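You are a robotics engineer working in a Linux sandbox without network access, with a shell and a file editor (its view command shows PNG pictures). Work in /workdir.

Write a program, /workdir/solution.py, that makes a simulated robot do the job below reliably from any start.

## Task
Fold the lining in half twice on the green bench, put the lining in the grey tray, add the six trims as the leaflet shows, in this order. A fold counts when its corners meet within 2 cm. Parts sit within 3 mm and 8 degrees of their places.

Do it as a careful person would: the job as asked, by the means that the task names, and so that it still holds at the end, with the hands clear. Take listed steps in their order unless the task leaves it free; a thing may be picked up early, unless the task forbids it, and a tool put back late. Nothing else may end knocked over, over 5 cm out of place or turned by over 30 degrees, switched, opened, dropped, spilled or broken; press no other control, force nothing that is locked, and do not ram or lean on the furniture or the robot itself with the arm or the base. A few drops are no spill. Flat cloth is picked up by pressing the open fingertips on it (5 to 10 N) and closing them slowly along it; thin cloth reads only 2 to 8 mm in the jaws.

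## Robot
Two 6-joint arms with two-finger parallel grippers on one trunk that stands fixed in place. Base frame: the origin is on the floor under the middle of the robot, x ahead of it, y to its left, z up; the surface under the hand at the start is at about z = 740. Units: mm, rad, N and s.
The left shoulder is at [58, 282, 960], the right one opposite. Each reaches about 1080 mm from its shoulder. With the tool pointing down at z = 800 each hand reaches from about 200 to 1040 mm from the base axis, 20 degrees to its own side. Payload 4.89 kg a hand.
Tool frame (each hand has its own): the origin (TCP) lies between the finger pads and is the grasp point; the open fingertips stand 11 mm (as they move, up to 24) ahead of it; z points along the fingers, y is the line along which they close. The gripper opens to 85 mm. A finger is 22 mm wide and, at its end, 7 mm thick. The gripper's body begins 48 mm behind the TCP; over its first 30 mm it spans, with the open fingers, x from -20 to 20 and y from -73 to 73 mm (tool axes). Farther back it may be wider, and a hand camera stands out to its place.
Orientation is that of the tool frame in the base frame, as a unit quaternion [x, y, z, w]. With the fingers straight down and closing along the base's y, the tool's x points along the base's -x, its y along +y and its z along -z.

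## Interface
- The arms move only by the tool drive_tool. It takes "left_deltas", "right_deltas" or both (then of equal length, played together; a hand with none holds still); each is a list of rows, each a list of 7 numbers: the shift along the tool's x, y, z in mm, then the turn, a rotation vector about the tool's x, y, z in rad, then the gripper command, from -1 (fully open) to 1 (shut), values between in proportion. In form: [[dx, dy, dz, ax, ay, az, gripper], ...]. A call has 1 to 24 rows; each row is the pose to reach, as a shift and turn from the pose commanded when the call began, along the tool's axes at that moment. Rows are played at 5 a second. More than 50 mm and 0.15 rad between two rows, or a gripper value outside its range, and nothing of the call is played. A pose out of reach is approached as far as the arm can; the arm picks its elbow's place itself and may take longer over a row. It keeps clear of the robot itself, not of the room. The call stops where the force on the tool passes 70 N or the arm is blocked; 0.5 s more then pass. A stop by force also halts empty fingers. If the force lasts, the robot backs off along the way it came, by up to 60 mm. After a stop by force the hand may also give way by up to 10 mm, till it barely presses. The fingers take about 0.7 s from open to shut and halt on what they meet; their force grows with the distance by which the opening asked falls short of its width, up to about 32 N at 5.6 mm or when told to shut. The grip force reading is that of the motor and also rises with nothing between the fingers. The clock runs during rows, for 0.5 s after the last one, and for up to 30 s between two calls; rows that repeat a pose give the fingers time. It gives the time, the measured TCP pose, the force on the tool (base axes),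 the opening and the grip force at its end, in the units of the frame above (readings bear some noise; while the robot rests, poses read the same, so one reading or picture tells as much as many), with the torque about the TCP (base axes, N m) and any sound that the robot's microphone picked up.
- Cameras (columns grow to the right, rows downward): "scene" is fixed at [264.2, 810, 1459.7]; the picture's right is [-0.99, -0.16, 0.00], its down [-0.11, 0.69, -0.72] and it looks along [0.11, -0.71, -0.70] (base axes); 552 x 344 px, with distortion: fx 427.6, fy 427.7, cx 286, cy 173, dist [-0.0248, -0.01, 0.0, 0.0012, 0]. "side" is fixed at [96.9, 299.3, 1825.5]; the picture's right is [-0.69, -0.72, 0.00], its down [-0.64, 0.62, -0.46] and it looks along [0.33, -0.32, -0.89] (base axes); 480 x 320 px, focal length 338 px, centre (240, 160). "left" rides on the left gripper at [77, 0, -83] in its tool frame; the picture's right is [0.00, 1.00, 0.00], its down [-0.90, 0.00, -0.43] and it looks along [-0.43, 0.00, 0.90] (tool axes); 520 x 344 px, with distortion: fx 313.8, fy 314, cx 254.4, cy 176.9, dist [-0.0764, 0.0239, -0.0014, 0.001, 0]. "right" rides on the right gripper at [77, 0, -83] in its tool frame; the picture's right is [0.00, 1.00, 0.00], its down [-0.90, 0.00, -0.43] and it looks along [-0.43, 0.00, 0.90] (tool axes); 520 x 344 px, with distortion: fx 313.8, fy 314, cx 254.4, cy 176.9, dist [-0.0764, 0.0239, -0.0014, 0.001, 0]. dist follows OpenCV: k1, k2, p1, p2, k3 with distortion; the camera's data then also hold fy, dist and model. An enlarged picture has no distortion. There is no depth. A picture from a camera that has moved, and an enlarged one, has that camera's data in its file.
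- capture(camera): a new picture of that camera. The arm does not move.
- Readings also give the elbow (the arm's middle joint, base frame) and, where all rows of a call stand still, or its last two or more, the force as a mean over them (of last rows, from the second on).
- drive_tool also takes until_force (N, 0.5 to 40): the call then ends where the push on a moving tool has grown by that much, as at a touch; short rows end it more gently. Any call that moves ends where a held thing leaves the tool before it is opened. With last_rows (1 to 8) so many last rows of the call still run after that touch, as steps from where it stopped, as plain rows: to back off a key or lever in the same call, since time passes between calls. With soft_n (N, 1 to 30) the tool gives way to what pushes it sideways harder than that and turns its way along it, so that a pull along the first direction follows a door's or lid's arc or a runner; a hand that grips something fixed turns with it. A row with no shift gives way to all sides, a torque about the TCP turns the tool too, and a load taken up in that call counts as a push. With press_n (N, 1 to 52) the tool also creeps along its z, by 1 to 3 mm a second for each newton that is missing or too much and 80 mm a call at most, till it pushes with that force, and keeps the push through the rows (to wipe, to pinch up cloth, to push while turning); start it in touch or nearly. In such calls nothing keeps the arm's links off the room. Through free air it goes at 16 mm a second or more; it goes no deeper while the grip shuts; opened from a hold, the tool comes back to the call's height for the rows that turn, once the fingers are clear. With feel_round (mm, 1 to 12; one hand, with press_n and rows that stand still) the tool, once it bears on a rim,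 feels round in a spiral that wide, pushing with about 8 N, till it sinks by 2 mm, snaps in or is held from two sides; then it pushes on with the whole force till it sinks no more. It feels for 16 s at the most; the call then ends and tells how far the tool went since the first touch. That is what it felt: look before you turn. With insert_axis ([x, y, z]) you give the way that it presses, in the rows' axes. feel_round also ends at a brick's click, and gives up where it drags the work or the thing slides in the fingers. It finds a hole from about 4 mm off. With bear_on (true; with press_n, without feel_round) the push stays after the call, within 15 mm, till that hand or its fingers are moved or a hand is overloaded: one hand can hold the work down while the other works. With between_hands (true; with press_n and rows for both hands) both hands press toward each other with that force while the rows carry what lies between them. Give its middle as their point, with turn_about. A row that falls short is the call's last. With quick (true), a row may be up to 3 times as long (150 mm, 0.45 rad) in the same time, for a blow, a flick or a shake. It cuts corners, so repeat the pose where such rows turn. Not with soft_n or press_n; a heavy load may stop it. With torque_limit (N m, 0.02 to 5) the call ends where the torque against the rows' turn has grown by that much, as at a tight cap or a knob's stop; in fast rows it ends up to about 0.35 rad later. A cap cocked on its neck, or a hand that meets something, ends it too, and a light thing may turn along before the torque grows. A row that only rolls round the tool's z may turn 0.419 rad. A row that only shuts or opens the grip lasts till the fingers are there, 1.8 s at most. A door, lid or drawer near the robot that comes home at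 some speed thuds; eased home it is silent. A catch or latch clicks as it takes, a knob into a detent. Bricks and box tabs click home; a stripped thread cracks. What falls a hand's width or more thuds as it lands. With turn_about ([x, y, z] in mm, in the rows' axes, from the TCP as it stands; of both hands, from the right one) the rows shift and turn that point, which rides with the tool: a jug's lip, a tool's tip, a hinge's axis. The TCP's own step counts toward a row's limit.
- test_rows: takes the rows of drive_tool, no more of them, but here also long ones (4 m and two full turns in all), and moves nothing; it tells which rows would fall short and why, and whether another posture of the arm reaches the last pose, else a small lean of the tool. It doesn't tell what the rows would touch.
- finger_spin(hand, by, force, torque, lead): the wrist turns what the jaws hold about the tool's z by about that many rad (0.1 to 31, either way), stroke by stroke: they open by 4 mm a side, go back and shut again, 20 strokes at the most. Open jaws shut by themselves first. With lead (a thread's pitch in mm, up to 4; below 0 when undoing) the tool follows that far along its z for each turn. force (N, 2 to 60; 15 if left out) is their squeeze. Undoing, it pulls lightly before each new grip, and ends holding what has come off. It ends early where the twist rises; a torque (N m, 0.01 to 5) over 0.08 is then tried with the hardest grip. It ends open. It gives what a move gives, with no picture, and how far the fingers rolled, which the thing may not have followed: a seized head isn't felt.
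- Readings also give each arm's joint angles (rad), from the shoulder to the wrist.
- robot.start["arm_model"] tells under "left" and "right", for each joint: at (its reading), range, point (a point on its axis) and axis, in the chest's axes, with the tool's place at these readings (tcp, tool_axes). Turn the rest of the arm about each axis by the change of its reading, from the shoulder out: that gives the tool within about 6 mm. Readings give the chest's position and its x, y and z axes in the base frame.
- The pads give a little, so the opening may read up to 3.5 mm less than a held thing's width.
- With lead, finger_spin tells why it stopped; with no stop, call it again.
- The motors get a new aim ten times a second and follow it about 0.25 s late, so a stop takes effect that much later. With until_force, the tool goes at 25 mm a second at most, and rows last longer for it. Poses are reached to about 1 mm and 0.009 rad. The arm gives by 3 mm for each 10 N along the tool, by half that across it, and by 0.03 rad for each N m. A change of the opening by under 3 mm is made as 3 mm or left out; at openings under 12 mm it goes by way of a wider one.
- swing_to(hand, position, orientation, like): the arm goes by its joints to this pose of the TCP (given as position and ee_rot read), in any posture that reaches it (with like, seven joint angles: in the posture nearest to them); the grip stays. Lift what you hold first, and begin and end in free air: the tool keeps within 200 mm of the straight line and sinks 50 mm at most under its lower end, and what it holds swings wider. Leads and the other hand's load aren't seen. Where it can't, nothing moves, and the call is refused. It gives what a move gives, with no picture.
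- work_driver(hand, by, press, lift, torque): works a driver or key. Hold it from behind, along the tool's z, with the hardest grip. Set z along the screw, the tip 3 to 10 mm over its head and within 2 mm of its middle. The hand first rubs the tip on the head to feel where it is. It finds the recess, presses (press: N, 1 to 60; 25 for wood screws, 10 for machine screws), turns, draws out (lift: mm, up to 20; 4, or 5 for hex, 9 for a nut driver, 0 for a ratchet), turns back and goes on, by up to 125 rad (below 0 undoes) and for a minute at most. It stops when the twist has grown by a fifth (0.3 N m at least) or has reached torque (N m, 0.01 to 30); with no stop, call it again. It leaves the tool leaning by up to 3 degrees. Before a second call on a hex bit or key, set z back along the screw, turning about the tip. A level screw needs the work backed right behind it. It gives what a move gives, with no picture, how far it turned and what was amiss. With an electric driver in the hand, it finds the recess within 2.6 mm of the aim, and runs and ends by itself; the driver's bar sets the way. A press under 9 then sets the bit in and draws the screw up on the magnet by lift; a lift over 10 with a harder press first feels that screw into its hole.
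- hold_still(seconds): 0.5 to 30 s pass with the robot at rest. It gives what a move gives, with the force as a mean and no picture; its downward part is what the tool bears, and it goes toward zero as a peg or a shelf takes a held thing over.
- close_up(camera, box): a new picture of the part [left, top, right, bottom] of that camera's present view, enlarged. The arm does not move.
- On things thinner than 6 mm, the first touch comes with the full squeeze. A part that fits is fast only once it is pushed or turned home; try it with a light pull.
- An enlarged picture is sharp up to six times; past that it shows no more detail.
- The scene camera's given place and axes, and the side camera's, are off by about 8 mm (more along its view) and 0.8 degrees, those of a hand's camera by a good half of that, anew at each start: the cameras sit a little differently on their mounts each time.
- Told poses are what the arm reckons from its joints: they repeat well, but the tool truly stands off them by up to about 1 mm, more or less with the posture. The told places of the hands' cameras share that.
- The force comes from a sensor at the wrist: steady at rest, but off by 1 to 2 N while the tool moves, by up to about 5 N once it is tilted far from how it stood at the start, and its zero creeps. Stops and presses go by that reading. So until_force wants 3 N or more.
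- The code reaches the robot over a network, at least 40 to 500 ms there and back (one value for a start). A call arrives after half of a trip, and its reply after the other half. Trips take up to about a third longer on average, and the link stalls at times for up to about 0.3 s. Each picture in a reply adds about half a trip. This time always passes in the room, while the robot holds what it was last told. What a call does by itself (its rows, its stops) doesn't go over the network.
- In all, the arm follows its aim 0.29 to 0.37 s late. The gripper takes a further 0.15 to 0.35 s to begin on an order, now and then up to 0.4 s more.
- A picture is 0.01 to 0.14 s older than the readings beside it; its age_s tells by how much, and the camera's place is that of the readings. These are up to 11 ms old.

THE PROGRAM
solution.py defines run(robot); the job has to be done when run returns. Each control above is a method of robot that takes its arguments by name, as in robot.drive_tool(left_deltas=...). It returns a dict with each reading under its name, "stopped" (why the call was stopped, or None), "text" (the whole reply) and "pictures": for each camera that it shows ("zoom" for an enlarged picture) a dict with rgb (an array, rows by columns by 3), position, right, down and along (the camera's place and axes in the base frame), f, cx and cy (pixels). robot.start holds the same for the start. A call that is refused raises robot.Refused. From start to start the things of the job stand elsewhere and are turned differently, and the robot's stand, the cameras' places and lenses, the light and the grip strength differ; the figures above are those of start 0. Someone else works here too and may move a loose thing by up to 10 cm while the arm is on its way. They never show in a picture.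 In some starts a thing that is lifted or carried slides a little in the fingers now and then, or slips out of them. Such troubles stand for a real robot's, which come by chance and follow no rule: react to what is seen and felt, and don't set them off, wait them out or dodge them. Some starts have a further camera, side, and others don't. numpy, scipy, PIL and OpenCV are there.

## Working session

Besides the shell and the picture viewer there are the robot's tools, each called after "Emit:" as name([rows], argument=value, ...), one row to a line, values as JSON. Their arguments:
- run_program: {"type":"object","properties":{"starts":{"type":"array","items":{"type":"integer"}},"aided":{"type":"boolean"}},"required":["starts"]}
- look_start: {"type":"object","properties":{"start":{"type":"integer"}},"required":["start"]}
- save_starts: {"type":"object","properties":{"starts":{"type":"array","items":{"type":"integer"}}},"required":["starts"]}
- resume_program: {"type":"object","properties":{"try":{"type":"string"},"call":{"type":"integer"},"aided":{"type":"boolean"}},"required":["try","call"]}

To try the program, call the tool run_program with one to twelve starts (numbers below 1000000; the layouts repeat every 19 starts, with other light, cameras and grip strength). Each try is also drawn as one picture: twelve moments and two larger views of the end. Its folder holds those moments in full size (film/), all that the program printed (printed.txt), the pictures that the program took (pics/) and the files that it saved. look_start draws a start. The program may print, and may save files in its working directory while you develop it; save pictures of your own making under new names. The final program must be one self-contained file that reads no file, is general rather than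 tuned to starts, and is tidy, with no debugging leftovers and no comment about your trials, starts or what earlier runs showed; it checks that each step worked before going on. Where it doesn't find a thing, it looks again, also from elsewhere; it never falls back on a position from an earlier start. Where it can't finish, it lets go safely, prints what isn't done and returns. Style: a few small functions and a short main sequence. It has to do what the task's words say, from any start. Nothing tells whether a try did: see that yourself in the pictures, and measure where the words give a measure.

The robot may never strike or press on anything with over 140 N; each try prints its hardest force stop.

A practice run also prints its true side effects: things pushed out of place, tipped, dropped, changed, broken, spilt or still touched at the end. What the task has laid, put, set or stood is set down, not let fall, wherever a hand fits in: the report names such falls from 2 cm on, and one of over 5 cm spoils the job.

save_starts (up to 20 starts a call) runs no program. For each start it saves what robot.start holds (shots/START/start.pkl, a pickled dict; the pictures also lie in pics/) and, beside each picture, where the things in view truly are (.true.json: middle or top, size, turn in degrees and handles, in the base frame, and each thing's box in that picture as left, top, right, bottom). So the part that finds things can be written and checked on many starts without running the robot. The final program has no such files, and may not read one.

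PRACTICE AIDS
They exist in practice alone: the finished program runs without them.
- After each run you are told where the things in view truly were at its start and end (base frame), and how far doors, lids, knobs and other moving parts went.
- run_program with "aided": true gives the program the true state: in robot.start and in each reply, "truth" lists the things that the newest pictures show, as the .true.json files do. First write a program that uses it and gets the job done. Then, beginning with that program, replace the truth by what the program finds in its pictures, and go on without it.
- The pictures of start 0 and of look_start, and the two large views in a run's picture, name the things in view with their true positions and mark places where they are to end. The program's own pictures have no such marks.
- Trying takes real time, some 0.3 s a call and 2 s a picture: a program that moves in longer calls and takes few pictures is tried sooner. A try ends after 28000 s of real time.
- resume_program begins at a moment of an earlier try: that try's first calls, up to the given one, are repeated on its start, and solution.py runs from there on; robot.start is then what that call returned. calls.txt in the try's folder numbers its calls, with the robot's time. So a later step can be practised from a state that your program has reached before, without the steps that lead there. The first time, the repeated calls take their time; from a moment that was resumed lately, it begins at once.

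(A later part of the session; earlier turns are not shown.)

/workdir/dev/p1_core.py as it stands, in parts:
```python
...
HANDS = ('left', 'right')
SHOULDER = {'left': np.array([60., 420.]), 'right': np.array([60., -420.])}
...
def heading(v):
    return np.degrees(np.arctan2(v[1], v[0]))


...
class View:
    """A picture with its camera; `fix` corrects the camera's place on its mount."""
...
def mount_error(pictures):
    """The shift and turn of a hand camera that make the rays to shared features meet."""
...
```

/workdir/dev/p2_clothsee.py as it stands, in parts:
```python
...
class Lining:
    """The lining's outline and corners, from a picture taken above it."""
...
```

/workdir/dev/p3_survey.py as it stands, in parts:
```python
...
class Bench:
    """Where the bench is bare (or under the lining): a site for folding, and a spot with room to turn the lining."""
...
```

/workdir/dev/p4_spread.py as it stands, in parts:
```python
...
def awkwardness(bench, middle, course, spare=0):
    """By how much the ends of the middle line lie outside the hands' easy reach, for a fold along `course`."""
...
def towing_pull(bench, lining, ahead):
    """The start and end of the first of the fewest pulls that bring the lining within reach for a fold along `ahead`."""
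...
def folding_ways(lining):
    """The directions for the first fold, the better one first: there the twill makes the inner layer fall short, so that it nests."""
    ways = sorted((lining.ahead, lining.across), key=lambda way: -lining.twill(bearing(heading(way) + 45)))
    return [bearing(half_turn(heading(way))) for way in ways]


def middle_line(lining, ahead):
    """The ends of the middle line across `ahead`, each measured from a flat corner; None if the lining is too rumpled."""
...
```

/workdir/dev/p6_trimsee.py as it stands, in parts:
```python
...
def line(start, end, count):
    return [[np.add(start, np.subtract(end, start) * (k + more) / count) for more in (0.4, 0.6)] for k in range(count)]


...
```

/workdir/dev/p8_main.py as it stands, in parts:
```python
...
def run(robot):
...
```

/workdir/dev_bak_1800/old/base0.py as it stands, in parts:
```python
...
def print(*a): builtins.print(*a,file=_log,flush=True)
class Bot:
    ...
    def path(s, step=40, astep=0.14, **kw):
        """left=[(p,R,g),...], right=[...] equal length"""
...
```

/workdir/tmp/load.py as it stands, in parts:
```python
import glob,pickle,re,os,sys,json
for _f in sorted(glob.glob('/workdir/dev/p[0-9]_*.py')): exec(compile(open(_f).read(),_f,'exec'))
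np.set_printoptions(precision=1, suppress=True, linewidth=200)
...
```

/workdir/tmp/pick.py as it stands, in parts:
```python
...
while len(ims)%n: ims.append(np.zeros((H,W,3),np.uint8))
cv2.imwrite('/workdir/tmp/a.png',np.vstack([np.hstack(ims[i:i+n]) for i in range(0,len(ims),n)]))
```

Emit:
run_program(starts=[700,701,702,703,704,705,706,707,708,709,710,711])

```text
start 700: the program ran to its end; ended at 739 s after 466 calls; force stops 0; side effects: none; picture: runs/088_start700/film.png
truly, at the start (base frame, mm): lining middle [484.0, -421.0, 756.0], its own corners [[457.0, -459.0, 741.0], [389.0, -440.0, 767.0], [439.0, -271.0, 741.0], [591.0, -467.0, 741.0]], 36% lying open; green bench top [670.0, 75.0, 740.0], turned 90.0 degrees; grey tray top [410.0, 120.0, 746.0], turned -90.0 degrees; small webbing roll middle [593.0, 299.0, 761.0], turned -92.0 degrees; small thread cone middle [627.0, 428.0, 783.0], turned 105.0 degrees; zip tape roll middle [484.0, 303.0, 764.0], turned -92.0 degrees; wound bobbin middle [418.0, 380.0, 755.0], turned -92.0 degrees; wound bobbin middle [431.0, 329.0, 755.0], turned -75.0 degrees; strap buckle middle [324.0, 328.0, 757.0], turned -50.0 degrees; grey tray middle [470.0, 120.0, 774.0], turned -90.0 degrees; tray leaflet middle [740.0, -60.0, 873.0], turned -90.0 degrees; trims board middle [470.0, 338.0, 747.0], turned -92.0 degrees; roll of pouch cloth middle [904.0, -450.0, 782.0], turned -180.0 degrees
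truly, at the end (base frame, mm): lining middle [411.0, 124.0, 749.0], its own corners [[483.0, 47.0, 747.0], [482.0, 41.0, 747.0], [472.0, 45.0, 748.0], [466.0, 43.0, 748.0]], 26% lying open; green bench top [670.0, 75.0, 740.0], turned 90.0 degrees; grey tray top [409.0, 120.0, 746.0], turned -90.0 degrees; small webbing roll middle [598.0, 205.0, 770.0], turned -100.0 degrees; small thread cone middle [601.0, 120.0, 797.0], turned 8.0 degrees; zip tape roll middle [598.0, 35.0, 773.0], turned -132.0 degrees; wound bobbin middle [543.0, 215.0, 764.0], turned -136.0 degrees; wound bobbin middle [543.0, 160.0, 764.0], turned -96.0 degrees; strap buckle middle [543.0, 75.0, 764.0], turned 90.0 degrees; grey tray middle [469.0, 120.0, 774.0], turned -90.0 degrees; tray leaflet middle [740.0, -60.0, 873.0], turned -90.0 degrees; trims board middle [470.0, 338.0, 747.0], turned -92.0 degrees

start 701: the program ran to its end; ended at 532 s after 273 calls; force stops 14, the hardest at 70 N; side effects: none; picture: runs/088_start701/film.png
truly, at the start (base frame, mm): lining middle [485.0, -383.0, 756.0], its own corners [[445.0, -404.0, 741.0], [433.0, -383.0, 754.0], [452.0, -308.0, 743.0], [557.0, -458.0, 741.0]], 26% lying open; green bench top [620.0, 125.0, 740.0], turned 90.0 degrees; grey tray top [360.0, 170.0, 746.0], turned -90.0 degrees; small webbing roll middle [543.0, 357.0, 761.0], turned -89.0 degrees; small thread cone middle [447.0, 481.0, 784.0], turned -148.0 degrees; zip tape roll middle [425.0, 341.0, 764.0], turned -79.0 degrees; wound bobbin middle [363.0, 428.0, 755.0], turned -89.0 degrees; wound bobbin middle [364.0, 363.0, 755.0], turned -89.0 degrees; strap buckle middle [275.0, 368.0, 758.0], turned 126.0 degrees; tray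 leaflet middle [692.0, -66.0, 873.0], turned -90.0 degrees; trims board middle [417.0, 389.0, 747.0], turned -89.0 degrees; grey tray middle [420.0, 170.0, 774.0], turned -90.0 degrees; roll of pouch cloth middle [854.0, -400.0, 782.0], turned -180.0 degrees
truly, at the end (base frame, mm): lining middle [417.0, -283.0, 741.0], its own corners [[335.0, -486.0, 741.0], [299.0, -244.0, 741.0], [499.0, -73.0, 741.0], [621.0, -364.0, 741.0]], 97% lying open; green bench top [620.0, 125.0, 740.0], turned 90.0 degrees; grey tray top [360.0, 170.0, 746.0], turned -90.0 degrees; small webbing roll middle [543.0, 357.0, 761.0], turned -89.0 degrees; small thread cone middle [447.0, 481.0, 784.0], turned -148.0 degrees; zip tape roll middle [425.0, 341.0, 764.0], turned -79.0 degrees; wound bobbin middle [363.0, 428.0, 755.0], turned -89.0 degrees; wound bobbin middle [364.0, 363.0, 755.0], turned -89.0 degrees; strap buckle middle [275.0, 368.0, 758.0], turned 126.0 degrees; trims board middle [417.0, 389.0, 747.0], turned -89.0 degrees; grey tray middle [420.0, 170.0, 774.0], turned -90.0 degrees
Stopped, as the lining could not be spread flat. Not done: fold the lining, put it in the tray, add the webbing roll, add the thread cone, add the zip tape roll, add the bobbin, add the bobbin, add the buckle.

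start 702: the program ran to its end; ended at 909 s after 469 calls; force stops 0; side effects: none; picture: runs/088_start702/film.png
truly, at the start (base frame, mm): lining middle [455.0, -415.0, 754.0], its own corners [[419.0, -426.0, 741.0], [384.0, -369.0, 742.0], [472.0, -260.0, 741.0], [524.0, -518.0, 741.0]], 36% lying open; green bench top [670.0, 75.0, 740.0], turned 90.0 degrees; grey tray top [410.0, 120.0, 746.0], turned -90.0 degrees; small webbing roll middle [580.0, 369.0, 761.0], turned -60.0 degrees; small thread cone middle [481.0, 385.0, 788.0], turned 36.0 degrees; zip tape roll middle [480.0, 293.0, 764.0], turned -135.0 degrees; wound bobbin middle [412.0, 380.0, 755.0], turned -90.0 degrees; wound bobbin middle [382.0, 281.0, 755.0], turned -16.0 degrees; strap buckle middle [348.0, 382.0, 758.0], turned 25.0 degrees; grey tray middle [470.0, 120.0, 774.0], turned -90.0 degrees; tray leaflet middle [740.0, -60.0, 873.0], turned -90.0 degrees; trims board middle [465.0, 340.0, 747.0], turned -90.0 degrees
truly, at the end (base frame, mm): lining middle [422.0, 128.0, 749.0], its own corners [[503.0, 63.0, 749.0], [502.0, 60.0, 748.0], [502.0, 59.0, 747.0], [496.0, 58.0, 747.0]], 25% lying open; green bench top [670.0, 75.0, 740.0], turned 90.0 degrees; grey tray top [409.0, 119.0, 746.0], turned -90.0 degrees; small webbing roll middle [599.0, 203.0, 770.0], turned -85.0 degrees; small thread cone middle [601.0, 119.0, 797.0], turned 1.0 degrees; zip tape roll middle [598.0, 34.0, 773.0], turned -134.0 degrees; wound bobbin middle [542.0, 159.0, 764.0], turned -115.0 degrees; wound bobbin middle [543.0, 213.0, 764.0], turned 41.0 degrees; strap buckle middle [544.0, 75.0, 764.0], turned 90.0 degrees; grey tray middle [469.0, 119.0, 774.0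], turned -90.0 degrees; tray leaflet middle [740.0, -60.0, 873.0], turned -90.0 degrees; trims board middle [465.0, 340.0, 747.0], turned -90.0 degrees

start 703: the program ran to its end; ended at 879 s after 493 calls; force stops 1, the hardest at 70 N; side effects: none; picture: runs/088_start703/film.png
truly, at the start (base frame, mm): lining middle [407.0, -355.0, 753.0], its own corners [[380.0, -401.0, 741.0], [317.0, -346.0, 741.0], [361.0, -203.0, 741.0], [522.0, -417.0, 741.0]], 38% lying open; green bench top [620.0, 125.0, 740.0], turned 90.0 degrees; grey tray top [360.0, 170.0, 746.0], turned -90.0 degrees; small webbing roll middle [540.0, 433.0, 761.0], turned -9.0 degrees; small thread cone middle [466.0, 446.0, 788.0], turned -84.0 degrees; zip tape roll middle [418.0, 368.0, 764.0], turned -84.0 degrees; wound bobbin middle [406.0, 421.0, 755.0], turned 35.0 degrees; wound bobbin middle [357.0, 361.0, 755.0], turned -50.0 degrees; strap buckle middle [247.0, 392.0, 755.0], turned 75.0 degrees; tray leaflet middle [690.0, -10.0, 873.0], turned -90.0 degrees; trims board middle [400.0, 401.0, 747.0], turned -84.0 degrees; grey tray middle [420.0, 170.0, 774.0], turned -90.0 degrees
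truly, at the end (base frame, mm): lining middle [363.0, 168.0, 749.0], its own corners [[431.0, 88.0, 748.0], [433.0, 87.0, 747.0], [430.0, 91.0, 749.0], [427.0, 88.0, 749.0]], 26% lying open; green bench top [620.0, 125.0, 740.0], turned 90.0 degrees; grey tray top [359.0, 170.0, 746.0], turned -90.0 degrees; small webbing roll middle [549.0, 256.0, 770.0], turned -34.0 degrees; small thread cone middle [553.0, 170.0, 797.0], turned -123.0 degrees; zip tape roll middle [549.0, 85.0, 773.0], turned -94.0 degrees; wound bobbin middle [493.0, 265.0, 764.0], turned 15.0 degrees; wound bobbin middle [493.0, 210.0, 764.0], turned -72.0 degrees; strap buckle middle [494.0, 125.0, 764.0], turned -90.0 degrees; grey tray middle [419.0, 170.0, 774.0], turned -90.0 degrees; tray leaflet middle [690.0, -10.0, 873.0], turned -90.0 degrees; trims board middle [399.0, 401.0, 747.0], turned -84.0 degrees

start 704: the program ran to its end; ended at 853 s after 527 calls; force stops 0; side effects: none; picture: runs/088_start704/film.png
truly, at the start (base frame, mm): lining middle [535.0, -412.0, 753.0], its own corners [[492.0, -449.0, 741.0], [447.0, -378.0, 741.0], [543.0, -260.0, 741.0], [618.0, -510.0, 741.0]], 39% lying open; green bench top [670.0, 75.0, 740.0], turned 90.0 degrees; grey tray top [410.0, 120.0, 746.0], turned -90.0 degrees; small webbing roll middle [586.0, 300.0, 761.0], turned -94.0 degrees; small thread cone middle [585.0, 474.0, 759.0], turned 177.0 degrees; zip tape roll middle [476.0, 308.0, 764.0], turned -94.0 degrees; wound bobbin middle [457.0, 366.0, 755.0], turned 154.0 degrees; wound bobbin middle [401.0, 367.0, 755.0], turned 131.0 degrees; strap buckle middle [313.0, 346.0, 757.0], turned -23.0 degrees; tray leaflet middle [740.0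, -60.0, 873.0], turned -90.0 degrees; grey tray middle [470.0, 120.0, 774.0], turned -90.0 degrees; trims board middle [464.0, 344.0, 747.0], turned -94.0 degrees
truly, at the end (base frame, mm): lining middle [414.0, 129.0, 750.0], its own corners [[496.0, 62.0, 749.0], [492.0, 60.0, 749.0], [494.0, 59.0, 748.0], [489.0, 61.0, 747.0]], 25% lying open; green bench top [670.0, 75.0, 740.0], turned 90.0 degrees; grey tray top [407.0, 120.0, 746.0], turned -90.0 degrees; small webbing roll middle [597.0, 204.0, 770.0], turned -101.0 degrees; small thread cone middle [600.0, 119.0, 797.0], turned 99.0 degrees; zip tape roll middle [596.0, 35.0, 773.0], turned -115.0 degrees; wound bobbin middle [541.0, 160.0, 764.0], turned 134.0 degrees; wound bobbin middle [541.0, 214.0, 764.0], turned 118.0 degrees; strap buckle middle [542.0, 74.0, 764.0], turned -90.0 degrees; grey tray middle [467.0, 120.0, 774.0], turned -90.0 degrees; tray leaflet middle [740.0, -60.0, 873.0], turned -90.0 degrees; trims board middle [464.0, 344.0, 747.0], turned -94.0 degrees

start 705: the program ran to its end; ended at 723 s after 488 calls; force stops 0; side effects: none; picture: runs/088_start705/film.png
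truly, at the start (base frame, mm): lining middle [426.0, -448.0, 758.0], its own corners [[394.0, -480.0, 741.0], [342.0, -437.0, 755.0], [368.0, -394.0, 745.0], [524.0, -515.0, 741.0]], 27% lying open; green bench top [620.0, 125.0, 740.0], turned 90.0 degrees; grey tray top [360.0, 170.0, 746.0], turned -90.0 degrees; small webbing roll middle [582.0, 346.0, 760.0], turned -114.0 degrees; small thread cone middle [529.0, 421.0, 788.0], turned 93.0 degrees; zip tape roll middle [418.0, 372.0, 764.0], turned -18.0 degrees; wound bobbin middle [312.0, 428.0, 755.0], turned -132.0 degrees; wound bobbin middle [407.0, 433.0, 755.0], turned 87.0 degrees; strap buckle middle [295.0, 350.0, 759.0], turned 19.0 degrees; grey tray middle [420.0, 170.0, 774.0], turned -90.0 degrees; trims board middle [415.0, 390.0, 747.0], turned -90.0 degrees; tray leaflet middle [690.0, -10.0, 873.0], turned -90.0 degrees; roll of pouch cloth middle [854.0, -400.0, 782.0], turned -180.0 degrees; roll of pouch cloth middle [969.0, -410.0, 790.0], turned -180.0 degrees
truly, at the end (base frame, mm): lining middle [363.0, 165.0, 749.0], its own corners [[433.0, 84.0, 747.0], [430.0, 83.0, 747.0], [434.0, 87.0, 749.0], [427.0, 86.0, 748.0]], 26% lying open; green bench top [620.0, 125.0, 740.0], turned 90.0 degrees; grey tray top [359.0, 170.0, 746.0], turned -90.0 degrees; small webbing roll middle [549.0, 255.0, 770.0], turned -139.0 degrees; small thread cone middle [552.0, 171.0, 797.0], turned 76.0 degrees; zip tape roll middle [549.0, 85.0, 773.0], turned -101.0 degrees; wound bobbin middle [493.0, 210.0, 764.0], turned -169.0 degrees; wound bobbin middle [493.0, 266.0, 764.0], turned 62.0 degrees; strap buckle middle [494.0, 125.0, 764.0], turned -90.0 degrees; grey tray middle [419.0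, 170.0, 774.0], turned -90.0 degrees; tray leaflet middle [690.0, -10.0, 873.0], turned -90.0 degrees; trims board middle [415.0, 390.0, 747.0], turned -90.0 degrees

start 706: the program ran to its end; ended at 668 s after 429 calls; force stops 0; side effects: none; picture: runs/088_start706/film.png
truly, at the start (base frame, mm): lining middle [524.0, -470.0, 755.0], its own corners [[509.0, -512.0, 741.0], [434.0, -485.0, 744.0], [473.0, -320.0, 741.0], [630.0, -528.0, 741.0]], 36% lying open; green bench top [720.0, 25.0, 740.0], turned 90.0 degrees; grey tray top [460.0, 70.0, 746.0], turned -90.0 degrees; small webbing roll middle [608.0, 373.0, 760.0], turned -4.0 degrees; small thread cone middle [434.0, 339.0, 788.0], turned 68.0 degrees; zip tape roll middle [547.0, 258.0, 764.0], turned -88.0 degrees; wound bobbin middle [497.0, 314.0, 755.0], turned 154.0 degrees; wound bobbin middle [479.0, 265.0, 755.0], turned -88.0 degrees; strap buckle middle [361.0, 263.0, 753.0], turned -165.0 degrees; tray leaflet middle [790.0, -110.0, 873.0], turned -90.0 degrees; grey tray middle [520.0, 70.0, 774.0], turned -90.0 degrees; trims board middle [531.0, 292.0, 747.0], turned -88.0 degrees
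truly, at the end (base frame, mm): lining middle [462.0, 70.0, 748.0], its own corners [[511.0, -22.0, 749.0], [510.0, -23.0, 748.0], [514.0, -23.0, 747.0], [510.0, -22.0, 747.0]], 25% lying open; green bench top [720.0, 25.0, 740.0], turned 90.0 degrees; grey tray top [459.0, 70.0, 746.0], turned -90.0 degrees; small webbing roll middle [650.0, 155.0, 770.0], turned -103.0 degrees; small thread cone middle [652.0, 70.0, 797.0], turned 38.0 degrees; zip tape roll middle [649.0, -15.0, 773.0], turned -129.0 degrees; wound bobbin middle [593.0, 165.0, 764.0], turned 154.0 degrees; wound bobbin middle [593.0, 110.0, 764.0], turned -137.0 degrees; strap buckle middle [595.0, 25.0, 764.0], turned 90.0 degrees; grey tray middle [519.0, 70.0, 774.0], turned -90.0 degrees; tray leaflet middle [790.0, -110.0, 873.0], turned -90.0 degrees; trims board middle [531.0, 292.0, 747.0], turned -88.0 degrees

start 707: the program ran to its end; ended at 1010 s after 642 calls; force stops 4, the hardest at 70 N; side effects: none; picture: runs/088_start707/film.png
truly, at the start (base frame, mm): lining middle [366.0, -433.0, 759.0], its own corners [[320.0, -468.0, 741.0], [298.0, -389.0, 747.0], [323.0, -369.0, 760.0], [451.0, -514.0, 741.0]], 27% lying open; green bench top [620.0, 125.0, 740.0], turned 90.0 degrees; grey tray top [360.0, 170.0, 746.0], turned -90.0 degrees; small webbing roll middle [543.0, 357.0, 761.0], turned 56.0 degrees; small thread cone middle [482.0, 448.0, 788.0], turned -81.0 degrees; zip tape roll middle [435.0, 351.0, 764.0], turned 38.0 degrees; wound bobbin middle [394.0, 424.0, 755.0], turned -47.0 degrees; wound bobbin middle [351.0, 334.0, 755.0], turned 75.0 degrees; strap buckle middle [274.0, 421.0, 759.0], turned -33.0 degrees; tray leaflet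 middle [691.0, -38.0, 873.0], turned -90.0 degrees; grey tray middle [420.0, 170.0, 774.0], turned -90.0 degrees; trims board middle [396.0, 383.0, 747.0], turned -91.0 degrees
truly, at the end (base frame, mm): lining middle [362.0, 180.0, 749.0], its own corners [[437.0, 106.0, 747.0], [436.0, 104.0, 747.0], [435.0, 107.0, 749.0], [431.0, 105.0, 749.0]], 26% lying open; green bench top [620.0, 125.0, 740.0], turned 90.0 degrees; grey tray top [357.0, 170.0, 746.0], turned -90.0 degrees; small webbing roll middle [548.0, 253.0, 770.0], turned 44.0 degrees; small thread cone middle [550.0, 169.0, 797.0], turned -113.0 degrees; zip tape roll middle [546.0, 85.0, 773.0], turned -35.0 degrees; wound bobbin middle [491.0, 209.0, 764.0], turned -84.0 degrees; wound bobbin middle [492.0, 264.0, 764.0], turned 23.0 degrees; strap buckle middle [493.0, 125.0, 764.0], turned -90.0 degrees; grey tray middle [417.0, 170.0, 774.0], turned -90.0 degrees; tray leaflet middle [691.0, -38.0, 873.0], turned -90.0 degrees; trims board middle [396.0, 383.0, 747.0], turned -91.0 degrees

start 708: the program ran to its end; ended at 908 s after 580 calls; force stops 4, the hardest at 70 N; side effects: none; picture: runs/088_start708/film.png
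truly, at the start (base frame, mm): lining middle [456.0, -364.0, 753.0], its own corners [[418.0, -397.0, 741.0], [369.0, -333.0, 741.0], [444.0, -219.0, 741.0], [556.0, -455.0, 741.0]], 38% lying open; green bench top [620.0, 125.0, 740.0], turned 90.0 degrees; grey tray top [360.0, 170.0, 746.0], turned -90.0 degrees; small webbing roll middle [545.0, 360.0, 761.0], turned -87.0 degrees; small thread cone middle [517.0, 528.0, 759.0], turned -20.0 degrees; zip tape roll middle [421.0, 362.0, 764.0], turned 98.0 degrees; wound bobbin middle [363.0, 426.0, 755.0], turned -87.0 degrees; wound bobbin middle [336.0, 363.0, 755.0], turned 163.0 degrees; strap buckle middle [274.0, 382.0, 758.0], turned 118.0 degrees; tray leaflet middle [690.0, -10.0, 873.0], turned -90.0 degrees; grey tray middle [420.0, 170.0, 774.0], turned -90.0 degrees; trims board middle [418.0, 389.0, 747.0], turned -87.0 degrees; roll of pouch cloth middle [854.0, -400.0, 782.0], turned -180.0 degrees; roll of pouch cloth middle [969.0, -410.0, 790.0], turned -180.0 degrees
truly, at the end (base frame, mm): lining middle [366.0, 172.0, 749.0], its own corners [[438.0, 100.0, 749.0], [434.0, 96.0, 749.0], [442.0, 95.0, 748.0], [439.0, 97.0, 747.0]], 25% lying open; green bench top [620.0, 125.0, 740.0], turned 90.0 degrees; grey tray top [359.0, 170.0, 746.0], turned -90.0 degrees; small webbing roll middle [549.0, 255.0, 770.0], turned -91.0 degrees; small thread cone middle [553.0, 169.0, 797.0], turned -59.0 degrees; zip tape roll middle [549.0, 85.0, 773.0], turned 49.0 degrees; wound bobbin middle [493.0, 210.0, 764.0], turned -128.0 degrees; wound bobbin middle [493.0, 265.0, 764.0], turned 119.0 degrees; strap buckle middle [495.0, 125.0, 764.0], turned 90.0 degrees; grey tray middle [419.0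, 170.0, 774.0], turned -90.0 degrees; tray leaflet middle [690.0, -10.0, 873.0], turned -90.0 degrees; trims board middle [418.0, 389.0, 747.0], turned -87.0 degrees

start 709: the program ran to its end; ended at 1178 s after 617 calls; force stops 2, the hardest at 70 N; side effects: none; picture: runs/088_start709/film.png
truly, at the start (base frame, mm): lining middle [458.0, -534.0, 754.0], its own corners [[429.0, -572.0, 741.0], [367.0, -522.0, 742.0], [404.0, -438.0, 749.0], [570.0, -592.0, 741.0]], 33% lying open; green bench top [620.0, 25.0, 740.0], turned 90.0 degrees; grey tray top [360.0, 70.0, 746.0], turned -90.0 degrees; small webbing roll middle [564.0, 312.0, 761.0], turned 98.0 degrees; small thread cone middle [442.0, 431.0, 759.0], turned -173.0 degrees; zip tape roll middle [418.0, 240.0, 764.0], turned -80.0 degrees; wound bobbin middle [317.0, 251.0, 755.0], turned -170.0 degrees; wound bobbin middle [321.0, 328.0, 755.0], turned 23.0 degrees; strap buckle middle [245.0, 306.0, 752.0], turned -90.0 degrees; tray leaflet middle [690.0, -110.0, 873.0], turned -90.0 degrees; grey tray middle [420.0, 70.0, 774.0], turned -90.0 degrees; trims board middle [415.0, 290.0, 747.0], turned -90.0 degrees; roll of pouch cloth middle [854.0, -500.0, 782.0], turned -180.0 degrees
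truly, at the end (base frame, mm): lining middle [369.0, 72.0, 749.0], its own corners [[445.0, -2.0, 748.0], [445.0, -3.0, 747.0], [446.0, 1.0, 749.0], [441.0, 0.0, 749.0]], 26% lying open; green bench top [620.0, 25.0, 740.0], turned 90.0 degrees; grey tray top [360.0, 70.0, 746.0], turned -90.0 degrees; small webbing roll middle [550.0, 155.0, 770.0], turned 81.0 degrees; small thread cone middle [552.0, 70.0, 797.0], turned 95.0 degrees; zip tape roll middle [549.0, -15.0, 773.0], turned -63.0 degrees; wound bobbin middle [493.0, 165.0, 764.0], turned 130.0 degrees; wound bobbin middle [493.0, 110.0, 764.0], turned -17.0 degrees; strap buckle middle [494.0, 26.0, 764.0], turned -90.0 degrees; grey tray middle [420.0, 70.0, 774.0], turned -90.0 degrees; tray leaflet middle [690.0, -110.0, 873.0], turned -90.0 degrees; trims board middle [415.0, 290.0, 747.0], turned -90.0 degrees

start 710: the program ran to its end; ended at 781 s after 480 calls; force stops 0; side effects: none; picture: runs/088_start710/film.png
truly, at the start (base frame, mm): lining middle [359.0, -552.0, 758.0], its own corners [[320.0, -564.0, 741.0], [282.0, -499.0, 750.0], [344.0, -476.0, 791.0], [409.0, -660.0, 741.0]], 29% lying open; green bench top [620.0, 25.0, 740.0], turned 90.0 degrees; grey tray top [360.0, 70.0, 746.0], turned -90.0 degrees; small webbing roll middle [563.0, 351.0, 761.0], turned -111.0 degrees; small thread cone middle [469.0, 333.0, 788.0], turned -87.0 degrees; zip tape roll middle [418.0, 257.0, 764.0], turned -87.0 degrees; wound bobbin middle [400.0, 317.0, 755.0], turned -38.0 degrees; wound bobbin middle [349.0, 264.0, 755.0], turned -87.0 degrees; strap buckle middle [271.0, 353.0, 755.0], turned 64.0 degrees; tray leaflet middle [690.0, -110.0,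 873.0], turned -90.0 degrees; roll of pouch cloth middle [854.0, -500.0, 782.0], turned -180.0 degrees; grey tray middle [420.0, 70.0, 774.0], turned -90.0 degrees; trims board middle [401.0, 291.0, 747.0], turned -87.0 degrees
truly, at the end (base frame, mm): lining middle [363.0, 75.0, 749.0], its own corners [[429.0, -7.0, 748.0], [432.0, -9.0, 747.0], [426.0, -6.0, 749.0], [422.0, -7.0, 749.0]], 26% lying open; green bench top [620.0, 25.0, 740.0], turned 90.0 degrees; grey tray top [359.0, 71.0, 746.0], turned -90.0 degrees; small webbing roll middle [549.0, 157.0, 770.0], turned -131.0 degrees; small thread cone middle [552.0, 72.0, 797.0], turned -119.0 degrees; zip tape roll middle [549.0, -13.0, 773.0], turned -109.0 degrees; wound bobbin middle [492.0, 167.0, 764.0], turned -37.0 degrees; wound bobbin middle [493.0, 112.0, 764.0], turned -104.0 degrees; strap buckle middle [494.0, 26.0, 764.0], turned -91.0 degrees; grey tray middle [419.0, 71.0, 774.0], turned -90.0 degrees; tray leaflet middle [690.0, -110.0, 873.0], turned -90.0 degrees; trims board middle [401.0, 292.0, 747.0], turned -87.0 degrees

start 711: the program ran to its end; ended at 754 s after 457 calls; force stops 0; side effects: none; picture: runs/088_start711/film.png
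truly, at the start (base frame, mm): lining middle [442.0, -526.0, 756.0], its own corners [[397.0, -546.0, 741.0], [368.0, -474.0, 748.0], [443.0, -446.0, 747.0], [493.0, -634.0, 741.0]], 32% lying open; green bench top [670.0, 75.0, 740.0], turned 90.0 degrees; grey tray top [410.0, 120.0, 746.0], turned -90.0 degrees; small webbing roll middle [634.0, 401.0, 759.0], turned -174.0 degrees; small thread cone middle [489.0, 402.0, 788.0], turned -18.0 degrees; zip tape roll middle [480.0, 305.0, 764.0], turned -90.0 degrees; wound bobbin middle [418.0, 344.0, 755.0], turned 171.0 degrees; wound bobbin middle [373.0, 383.0, 755.0], turned -103.0 degrees; strap buckle middle [565.0, 313.0, 755.0], turned 3.0 degrees; trims board middle [465.0, 340.0, 747.0], turned -90.0 degrees; tray leaflet middle [740.0, -60.0, 873.0], turned -90.0 degrees; grey tray middle [470.0, 120.0, 774.0], turned -90.0 degrees
truly, at the end (base frame, mm): lining middle [412.0, 119.0, 749.0], its own corners [[477.0, 37.0, 748.0], [480.0, 36.0, 747.0], [478.0, 41.0, 749.0], [472.0, 36.0, 749.0]], 26% lying open; green bench top [670.0, 75.0, 740.0], turned 90.0 degrees; grey tray top [409.0, 120.0, 746.0], turned -90.0 degrees; small webbing roll middle [599.0, 206.0, 770.0], turned 179.0 degrees; small thread cone middle [602.0, 121.0, 797.0], turned -57.0 degrees; zip tape roll middle [599.0, 35.0, 773.0], turned -131.0 degrees; wound bobbin middle [544.0, 215.0, 764.0], turned 127.0 degrees; wound bobbin middle [543.0, 160.0, 764.0], turned -135.0 degrees; strap buckle middle [545.0, 75.0, 764.0], turned 90.0 degrees; grey tray middle [469.0, 120.0, 774.0], turned -90.0 degrees; tray leaflet middle [740.0, -60.0, 873.0], turned -90.0 degrees; trims board middle [465.0, 339.0, 747.0], turned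 -90.0 degrees
```

```bash
cd /workdir; cp solution.py tmp/solution_088.py; ls runs/088_start701 runs/088_start701/film; sed -n 44,280p runs/088_start701/calls.txt | cut -c1-150 | head -40
```

```text
runs/088_start701:
calls.txt
film
film.png
pics
printed.txt
solution.py

runs/088_start701/film:
00_0s.png
01_28s.png
02_53s.png
03_78s.png
04_103s.png
05_132s.png
06_169s.png
07_215s.png
08_272s.png
09_359s.png
10_446s.png
11_532s.png
44 56.5 s hold_still
45 56.6 s capture
46 59.0 s drive_tool
47 60.2 s hold_still
48 60.3 s capture
49 61.9 s drive_tool
50 63.1 s hold_still
51 63.2 s capture
52 66.5 s drive_tool
53 68.0 s drive_tool
54 73.2 s drive_tool
55 74.1 s drive_tool
56 75.4 s drive_tool
57 77.2 s drive_tool
58 78.3 s hold_still
59 78.4 s capture
60 81.8 s drive_tool
61 83.4 s drive_tool
62 86.5 s drive_tool
63 87.6 s drive_tool
64 89.1 s drive_tool
65 92.1 s drive_tool
66 93.2 s hold_still
67 93.3 s capture
68 97.6 s drive_tool
69 99.1 s drive_tool
70 102.5 s drive_tool
71 103.4 s drive_tool
72 104.7 s drive_tool
73 106.6 s drive_tool
74 107.8 s hold_still
75 107.9 s capture
76 111.3 s drive_tool
77 112.8 s drive_tool
78 115.9 s drive_tool
79 116.8 s drive_tool
80 118.3 s drive_tool
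81 120.6 s drive_tool
82 121.7 s hold_still
83 121.8 s capture
```

View /workdir/runs/088_start703/film.png

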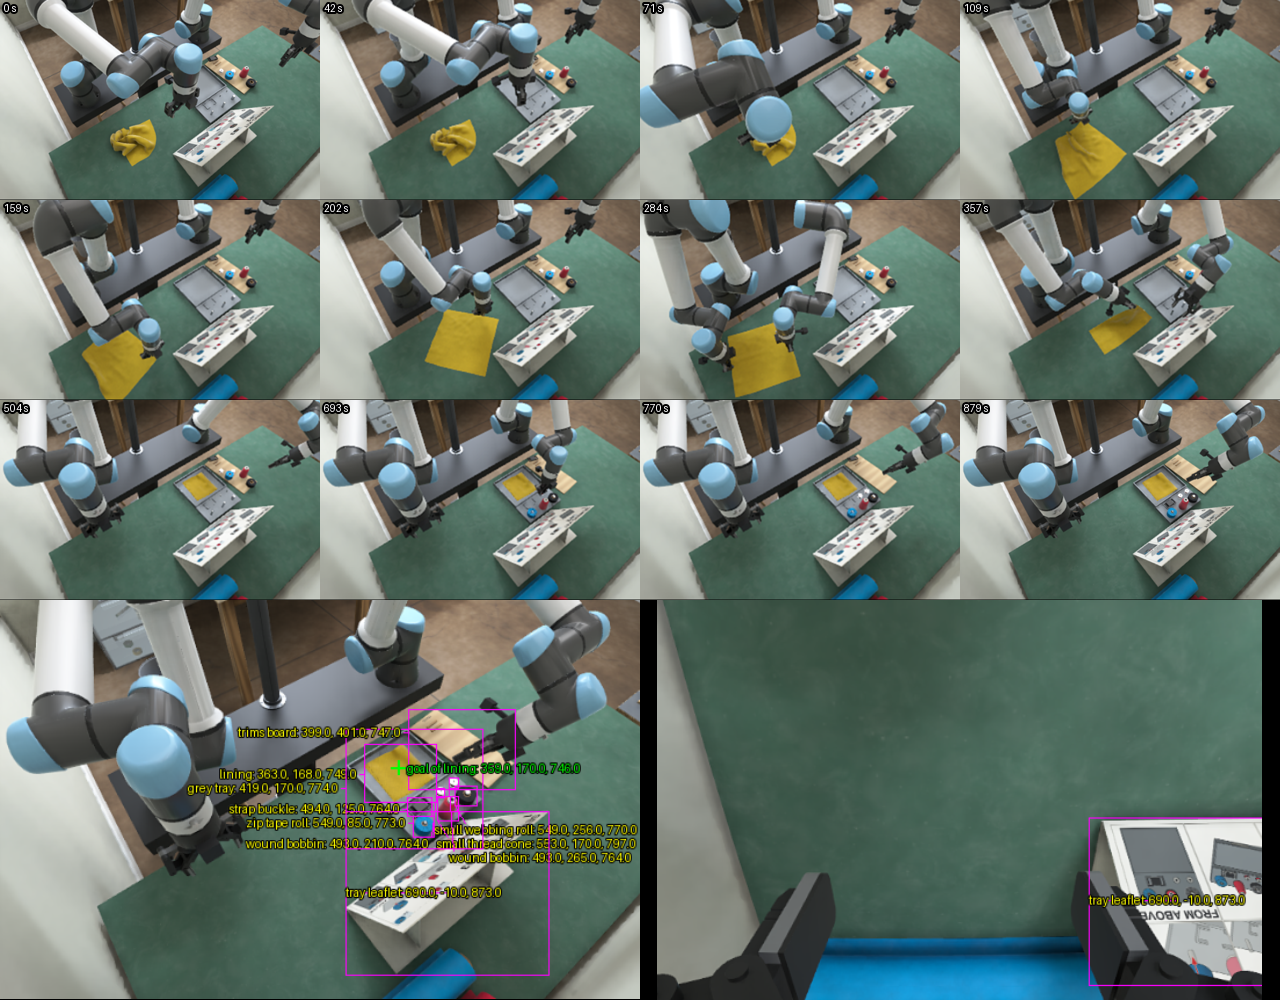

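```bash
cd /workdir; cat > tmp/pp.py <<'E'
import cv2,glob,numpy as np,sys
# pp.py ncols run_start first last [suffix]
n=int(sys.argv[1]); W=1500//n;H=W*344//520
d=glob.glob('/workdir/runs/'+sys.argv[2].replace('_','_start'))[0]
fs=[f for f in sorted(glob.glob(d+'/pics/*%s.png'%(sys.argv[5] if len(sys.argv)>5 else ''))) if int(sys.argv[3])<=int(f.split('/')[-1].split('_')[0])<=int(sys.argv[4])]
ims=[]
for f in fs:
    im=cv2.resize(cv2.imread(f),(W,H),interpolation=cv2.INTER_AREA); cv2.putText(im,f.split('/')[-1][:-4],(3,12),0,.4,(0,255,255)); ims.append(im)
while len(ims)%n: ims.append(np.zeros((H,W,3),np.uint8))
cv2.imwrite('/workdir/tmp/a.png',np.vstack([np.hstack(ims[i:i+n]) for i in range(0,len(ims),n)])); print(len(fs))
E
python3 tmp/pp.py 6 088_701 48 400; cat dev/e61.py; grep -n "def keep\|def restore" -A12 dev/dbg.py
```

```text
30
def run(robot):
    rig = Rig(robot); bench = restore(rig, '084_start580'); _order[:] = [3, 2, 1, 0]
    k = pickle.load(open('/workdir/runs/084_start580/s026_r.pkl', 'rb')); strip = Lining(View(k['r']['pictures']['right'], k['fix']))
    end = np.array([369.8, -88.5]); V.update(depth=78., slant=14)
    try:
        packet = find_lining(rig, second_fold(rig, bench, strip, take_corners(rig, raise_end(rig, end))))
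        stow_lining(rig, packet)
    except Exception:
        import traceback; log('RESULT CRASH', traceback.format_exc()[-600:])
59:def keep(rig, bench, **more):
60-    pickle.dump(dict(fix=rig.fix, bench=bench.__dict__, **more), open('keep.pkl', 'wb'))
61:def restore(rig, run):
62-    import glob
63-    k = pickle.load(open(glob.glob(f'/workdir/runs/{run}/keep.pkl')[0], 'rb'))
64-    rig.fix = k['fix']; b = Bench.__new__(Bench); b.__dict__.update(k['bench'])
65-    for h in HANDS: rig.opening[h] = 0. if rig.state[h + '_grip_force'] > 8 else rig.gap(h)
66-    return b
67-def variant(table, name):
68-    import fcntl
69-    with open(f'/workdir/tmp/count_{name}', 'a+') as f:
70-        fcntl.flock(f, fcntl.LOCK_EX); f.seek(0); n = len(f.read()); f.write('x')
71-    v = table[n % len(table)]; log('VARIANT', n, v); return v
72-def tcorners():
73-    return np.array(truth('lining')[0]['own_corners'])
```

View /workdir/tmp/a.png

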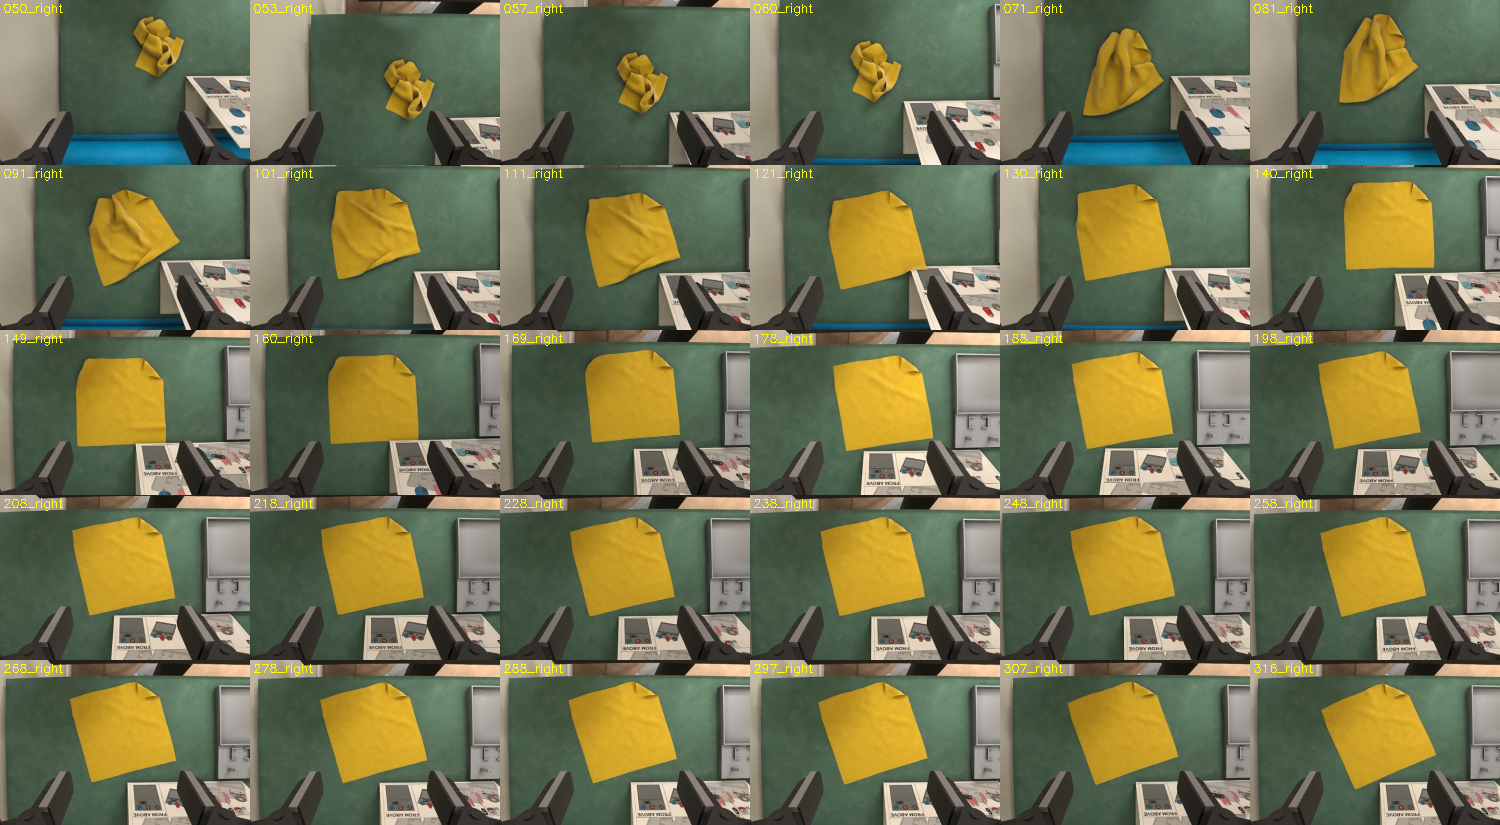

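```bash
cd /workdir; cat runs/088_start701/pics/178_right.json | tr -d '\n ' | cut -c1-400; echo; ls runs/088_start701/pics/*.png | head -24 | xargs -n1 basename | tr '\n' ' '; cat > tmp/off.py <<'E'
import json,glob,sys,numpy as np,cv2
sys.path.insert(0,'/workdir')
src=''.join(open(f).read() for f in sorted(glob.glob('/workdir/dev/p[0-9]_*.py')))
def note(*a): pass
exec(src)
def pic(f):
    j=json.load(open(f[:-4]+'.json')); j={k:(np.array(v) if isinstance(v,list) else v) for k,v in j.items()}
    j['rgb']=cv2.imread(f)[...,::-1].copy(); return j
def load(run):
    d='/workdir/runs/'+run.replace('_','_start')
    fs={h:[f for f in sorted(glob.glob(d+'/pics/*_%s.png'%h)) if not f.split('/')[-1].startswith('000')] for h in HANDS}
    fix={h:mount_error([pic(f) for f in fs[h][:6]]) for h in HANDS}
    bench=Bench([View(pic(f),fix['left']) for f in fs['left'][:6]]+[View(pic(f),fix['right']) for f in fs['right'][:8]])
    return fs,fix,bench
E
cat > tmp/o1.py <<'E'
exec(open('/workdir/tmp/off.py').read())
fs,fix,bench=load('088_701')
np.set_printoptions(precision=0,suppress=True)
for f in fs['right'][12:]:
    L=Lining(View(pic(f),fix['right'])); ways=folding_ways(L); e=middle_line(L,ways[0])
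    s,t=towing_pull(bench,L,ways[0]) if e else (np.zeros(2),)*2
    print(f[-13:-10],L.middle,round(heading(ways[0])),bool(e),round(awkwardness(bench,L.middle,heading(ways[0]))),s,t,round(np.linalg.norm(s-SHOULDER['right'])))
E
python3 tmp/o1.py; sed -n '150,175p' runs/088_start701/calls.txt | tr '\n' ';'
```

```text
{"position":[462.5,-241.4,1274.7],"right":[-0.0022,1.0,-0.0013],"down":[1.0,0.0022,0.0016],"along":[0.0016,-0.0013,-1.0],"f":313.8,"cx":254.4,"cy":176.9,"fy":314.0,"dist":[-0.0764,0.0239,-0.0014,0.001,0],"model":"radial","age_s":0.014}

000_left.png 000_right.png 000_scene.png 000_side.png 006_left.png 009_left.png 013_left.png 016_left.png 020_left.png 023_left.png 028_right.png 032_right.png 035_right.png 039_right.png 042_right.png 046_right.png 050_right.png 053_right.png 057_right.png 060_right.png 071_right.png 081_right.png 091_right.png 101_right.png 091 [ 490. -414.] -58 False 189 [0. 0.] [0. 0.] 424
101 [ 440. -429.] -77 False 340 [0. 0.] [0. 0.] 424
111 [ 454. -385.] -74 False 284 [0. 0.] [0. 0.] 424
121 [ 488. -404.] -77 False 297 [0. 0.] [0. 0.] 424
130 [ 457. -436.] -79 False 348 [0. 0.] [0. 0.] 424
140 [ 422. -296.] -89 False 310 [0. 0.] [0. 0.] 424
149 [ 444. -329.] -89 False 326 [0. 0.] [0. 0.] 424
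160 [ 443. -335.] -88 False 324 [0. 0.] [0. 0.] 424
169 [ 406. -283.] -84 False 290 [0. 0.] [0. 0.] 424
178 [ 418. -209.] -81 True 223 [ 372. -356.] [ 402. -472.] 319
188 [ 417. -218.] -80 True 228 [ 373. -365.] [ 372. -535.] 318
198 [ 412. -240.] -79 True 244 [ 371. -388.] [ 419. -551.] 312
208 [ 412. -246.] -79 True 247 [ 372. -395.] [ 374. -480.] 313
218 [ 409. -256.] -79 True 256 [ 370. -405.] [ 421. -567.] 310
228 [ 409. -266.] -78 True 257 [ 372. -416.] [ 377. -536.] 312
238 [ 407. -274.] -78 True 267 [ 370. -424.] [ 424. -585.] 310
248 [ 405. -283.] -77 True 268 [ 370. -434.] [ 425. -594.] 310
258 [ 405. -289.] -76 True 268 [ 372. -439.] [ 429. -599.] 312
268 [ 405. -295.] -76 True 270 [ 373. -445.] [ 432. -605.] 314
278 [ 405. -300.] -75 True 269 [ 376. -451.] [ 437. -610.] 317
288 [ 406. -308.] -74 True 264 [ 379. -459.] [ 443. -617.] 322
297 [ 407. -317.] -72 True 265 [ 384. -469.] [ 452. -625.] 328
307 [ 408. -324.] -71 True 259 [ 492. -150.] [486. -95.] 509
316 [ 415. -283.] -67 True 217 [ 344. -464.] [ 420. -616.] 288
150 252.2 s drive_tool;151 254.7 s drive_tool;152 257.3 s drive_tool;153 259.6 s drive_tool;154 260.9 s drive_tool;155 263.1 s drive_tool;156 264.2 s hold_still;157 264.3 s capture;158 272.1 s drive_tool;159 273.6 s drive_tool;160 276.3 s drive_tool;161 278.4 s drive_tool;162 280.7 s drive_tool;163 282.1 s drive_tool;164 284.2 s drive_tool;165 285.3 s hold_still;166 285.4 s capture;167 293.1 s drive_tool;168 294.7 s drive_tool;169 297.3 s drive_tool;170 300.2 s drive_tool;171 302.4 s drive_tool;172 303.7 s drive_tool;173 305.8 s drive_tool;174 306.9 s hold_still;175 307.0 s capture;
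```

```bash
cd /workdir; grep -h -B3 -A1 "slide FAILED" runs/087_start603/log.txt | cut -c1-200 | head -30; python3 - <<'E'
import glob,re,numpy as np
R=[]
for f in sorted(glob.glob('runs/08[0-7]_start*/log.txt')):
    t=open(f).read()
    for m in re.finditer(r'-> \[\[([^\]]*)\]\n \[([^\]]*)\]\] \n(.*?)(?=find_lining|opening_pull|towing_pull|RESULT)',t,re.S):
        s,e=np.array(m.group(1).split(),float),np.array(m.group(2).split(),float)
        row=re.search(r'stopped in row (\d+)',m.group(3))
        R.append((*s,*e,'FAILED' in m.group(3),int(row.group(1)) if row else 0))
R=np.array(R); np.save('tmp/slides.npy',R); print(len(R),R[:,4].sum())
import matplotlib; matplotlib.use('Agg'); import matplotlib.pyplot as p
p.figure(figsize=(9,7))
for r in R[R[:,4]==0]: p.arrow(r[1],r[0],r[3]-r[1],r[2]-r[0],color='0.7',lw=.4,head_width=4)
for r in R[R[:,4]==1]: p.arrow(r[1],r[0],r[3]-r[1],r[2]-r[0],color='r',lw=1,head_width=5); p.text(r[1],r[0],str(int(r[5])),color='b',size=8)
p.axis('equal'); p.savefig('tmp/a.png',dpi=100,bbox_inches='tight')
E
```

```text
[88-88 s20 t144 r181] towing_pull  L area 0.93 c[ 412.1 -460.6] size[309.3 315.4] fill 0.911 rot -16 ['C[ 296.4 -278.4] d0.8', 'C[ 592.2 -358.7] d0.8', 'C[ 503.  -656.3] d0.9', 'C[ 243.1 -487.9] d2.2'
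 [ 367.4 -140. ]] 
    !call 91 drive_tool [('press_n', 7)] stopped=stopped in row 9 (right hand): the force on the tool passed its limit at 70 []
slide FAILED a hand met something
[91-93 s20 t158 r199] put_down   ->  
--
[97-97 s21 t163 r205] towing_pull  L area 0.94 c[ 410.7 -457.7] size[312.8 315.4] fill 0.913 rot -17 ['C[ 593.1 -358.6] d0.8', 'C[ 297.5 -272.7] d1.0', 'C[ 498.8 -656.2] d1.0'] TRUE [[328, -480, 741],
 [ 369.5 -135. ]] 
    !call 100 drive_tool [('press_n', 7)] stopped=stopped in row 9 (right hand): the force on the tool passed its limit at 70 []
slide FAILED a hand met something
[100-102 s21 t176 r221] put_down   ->  
--
[106-106 s22 t181 r228] towing_pull  L area 0.94 c[ 410.5 -454.9] size[314.6 314.9] fill 0.912 rot -17 ['C[ 595.2 -359.3] d0.7', 'C[ 497.  -654.1] d0.9', 'C[ 299.2 -268.5] d1.3'] TRUE [[325, -477, 741
 [ 370.3 -132.7]] 
    !call 109 drive_tool [('press_n', 7)] stopped=stopped in row 9 (right hand): the force on the tool passed its limit at 70 []
slide FAILED a hand met something
[109-111 s22 t196 r249] put_down   ->  
--
[115-115 s23 t201 r257] towing_pull  L area 0.95 c[ 410.1 -450.3] size[314.9 314.7] fill 0.917 rot -19 ['C[ 597.1 -358.5] d0.8', 'C[ 493.5 -651.3] d1.0', 'C[ 303.7 -259.8] d1.1'] TRUE [[323, -473, 741
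 [ 359.9 -172.8]] 
    !call 118 drive_tool [('press_n', 7)] stopped=stopped in row 12 (right hand): the force on the tool passed its limit at 7 []
slide FAILED a hand met something
[118-120 s23 t216 r272] put_down   ->  
647 31.0Traceback (most recent call last):
  File "<stdin>", line 10, in <module>
ModuleNotFoundError: No module named 'matplotlib'
```

```bash
cd /workdir; python3 - <<'E'
import numpy as np,cv2
R=np.load('tmp/slides.npy'); im=np.full((800,1000,3),255,np.uint8)
P=lambda x,y:(int((y+750)*1.3),int((x-200)*1.3))
for r in R[R[:,4]==0]: cv2.line(im,P(*r[:2]),P(*r[2:4]),(200,200,200),1,16); cv2.circle(im,P(*r[:2]),2,(90,90,90),-1)
for r in R[R[:,4]==1]: cv2.line(im,P(*r[:2]),P(*r[2:4]),(0,0,255),1,16); cv2.circle(im,P(*r[:2]),3,(0,0,255),-1); cv2.putText(im,str(int(r[5])),P(*r[:2]),0,.45,(255,0,0))
for rad in (250,300,350,400,450): cv2.circle(im,P(60,-420),int(rad*1.3),(0,160,0),1)
cv2.imwrite('tmp/a.png',im)
d=np.linalg.norm(R[:,:2]-[60,-420],axis=1)
for a in range(180,700,30):
    k=(d>=a)&(d<a+30); print(a,k.sum(),int(R[k,4].sum()))
E
```

```text
180 0 0
210 1 0
240 15 0
270 36 12
300 63 11
330 73 4
360 47 4
390 62 0
420 61 0
450 72 0
480 53 0
510 48 0
540 44 0
570 44 0
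600 17 0
630 10 0
660 1 0
690 0 0
```

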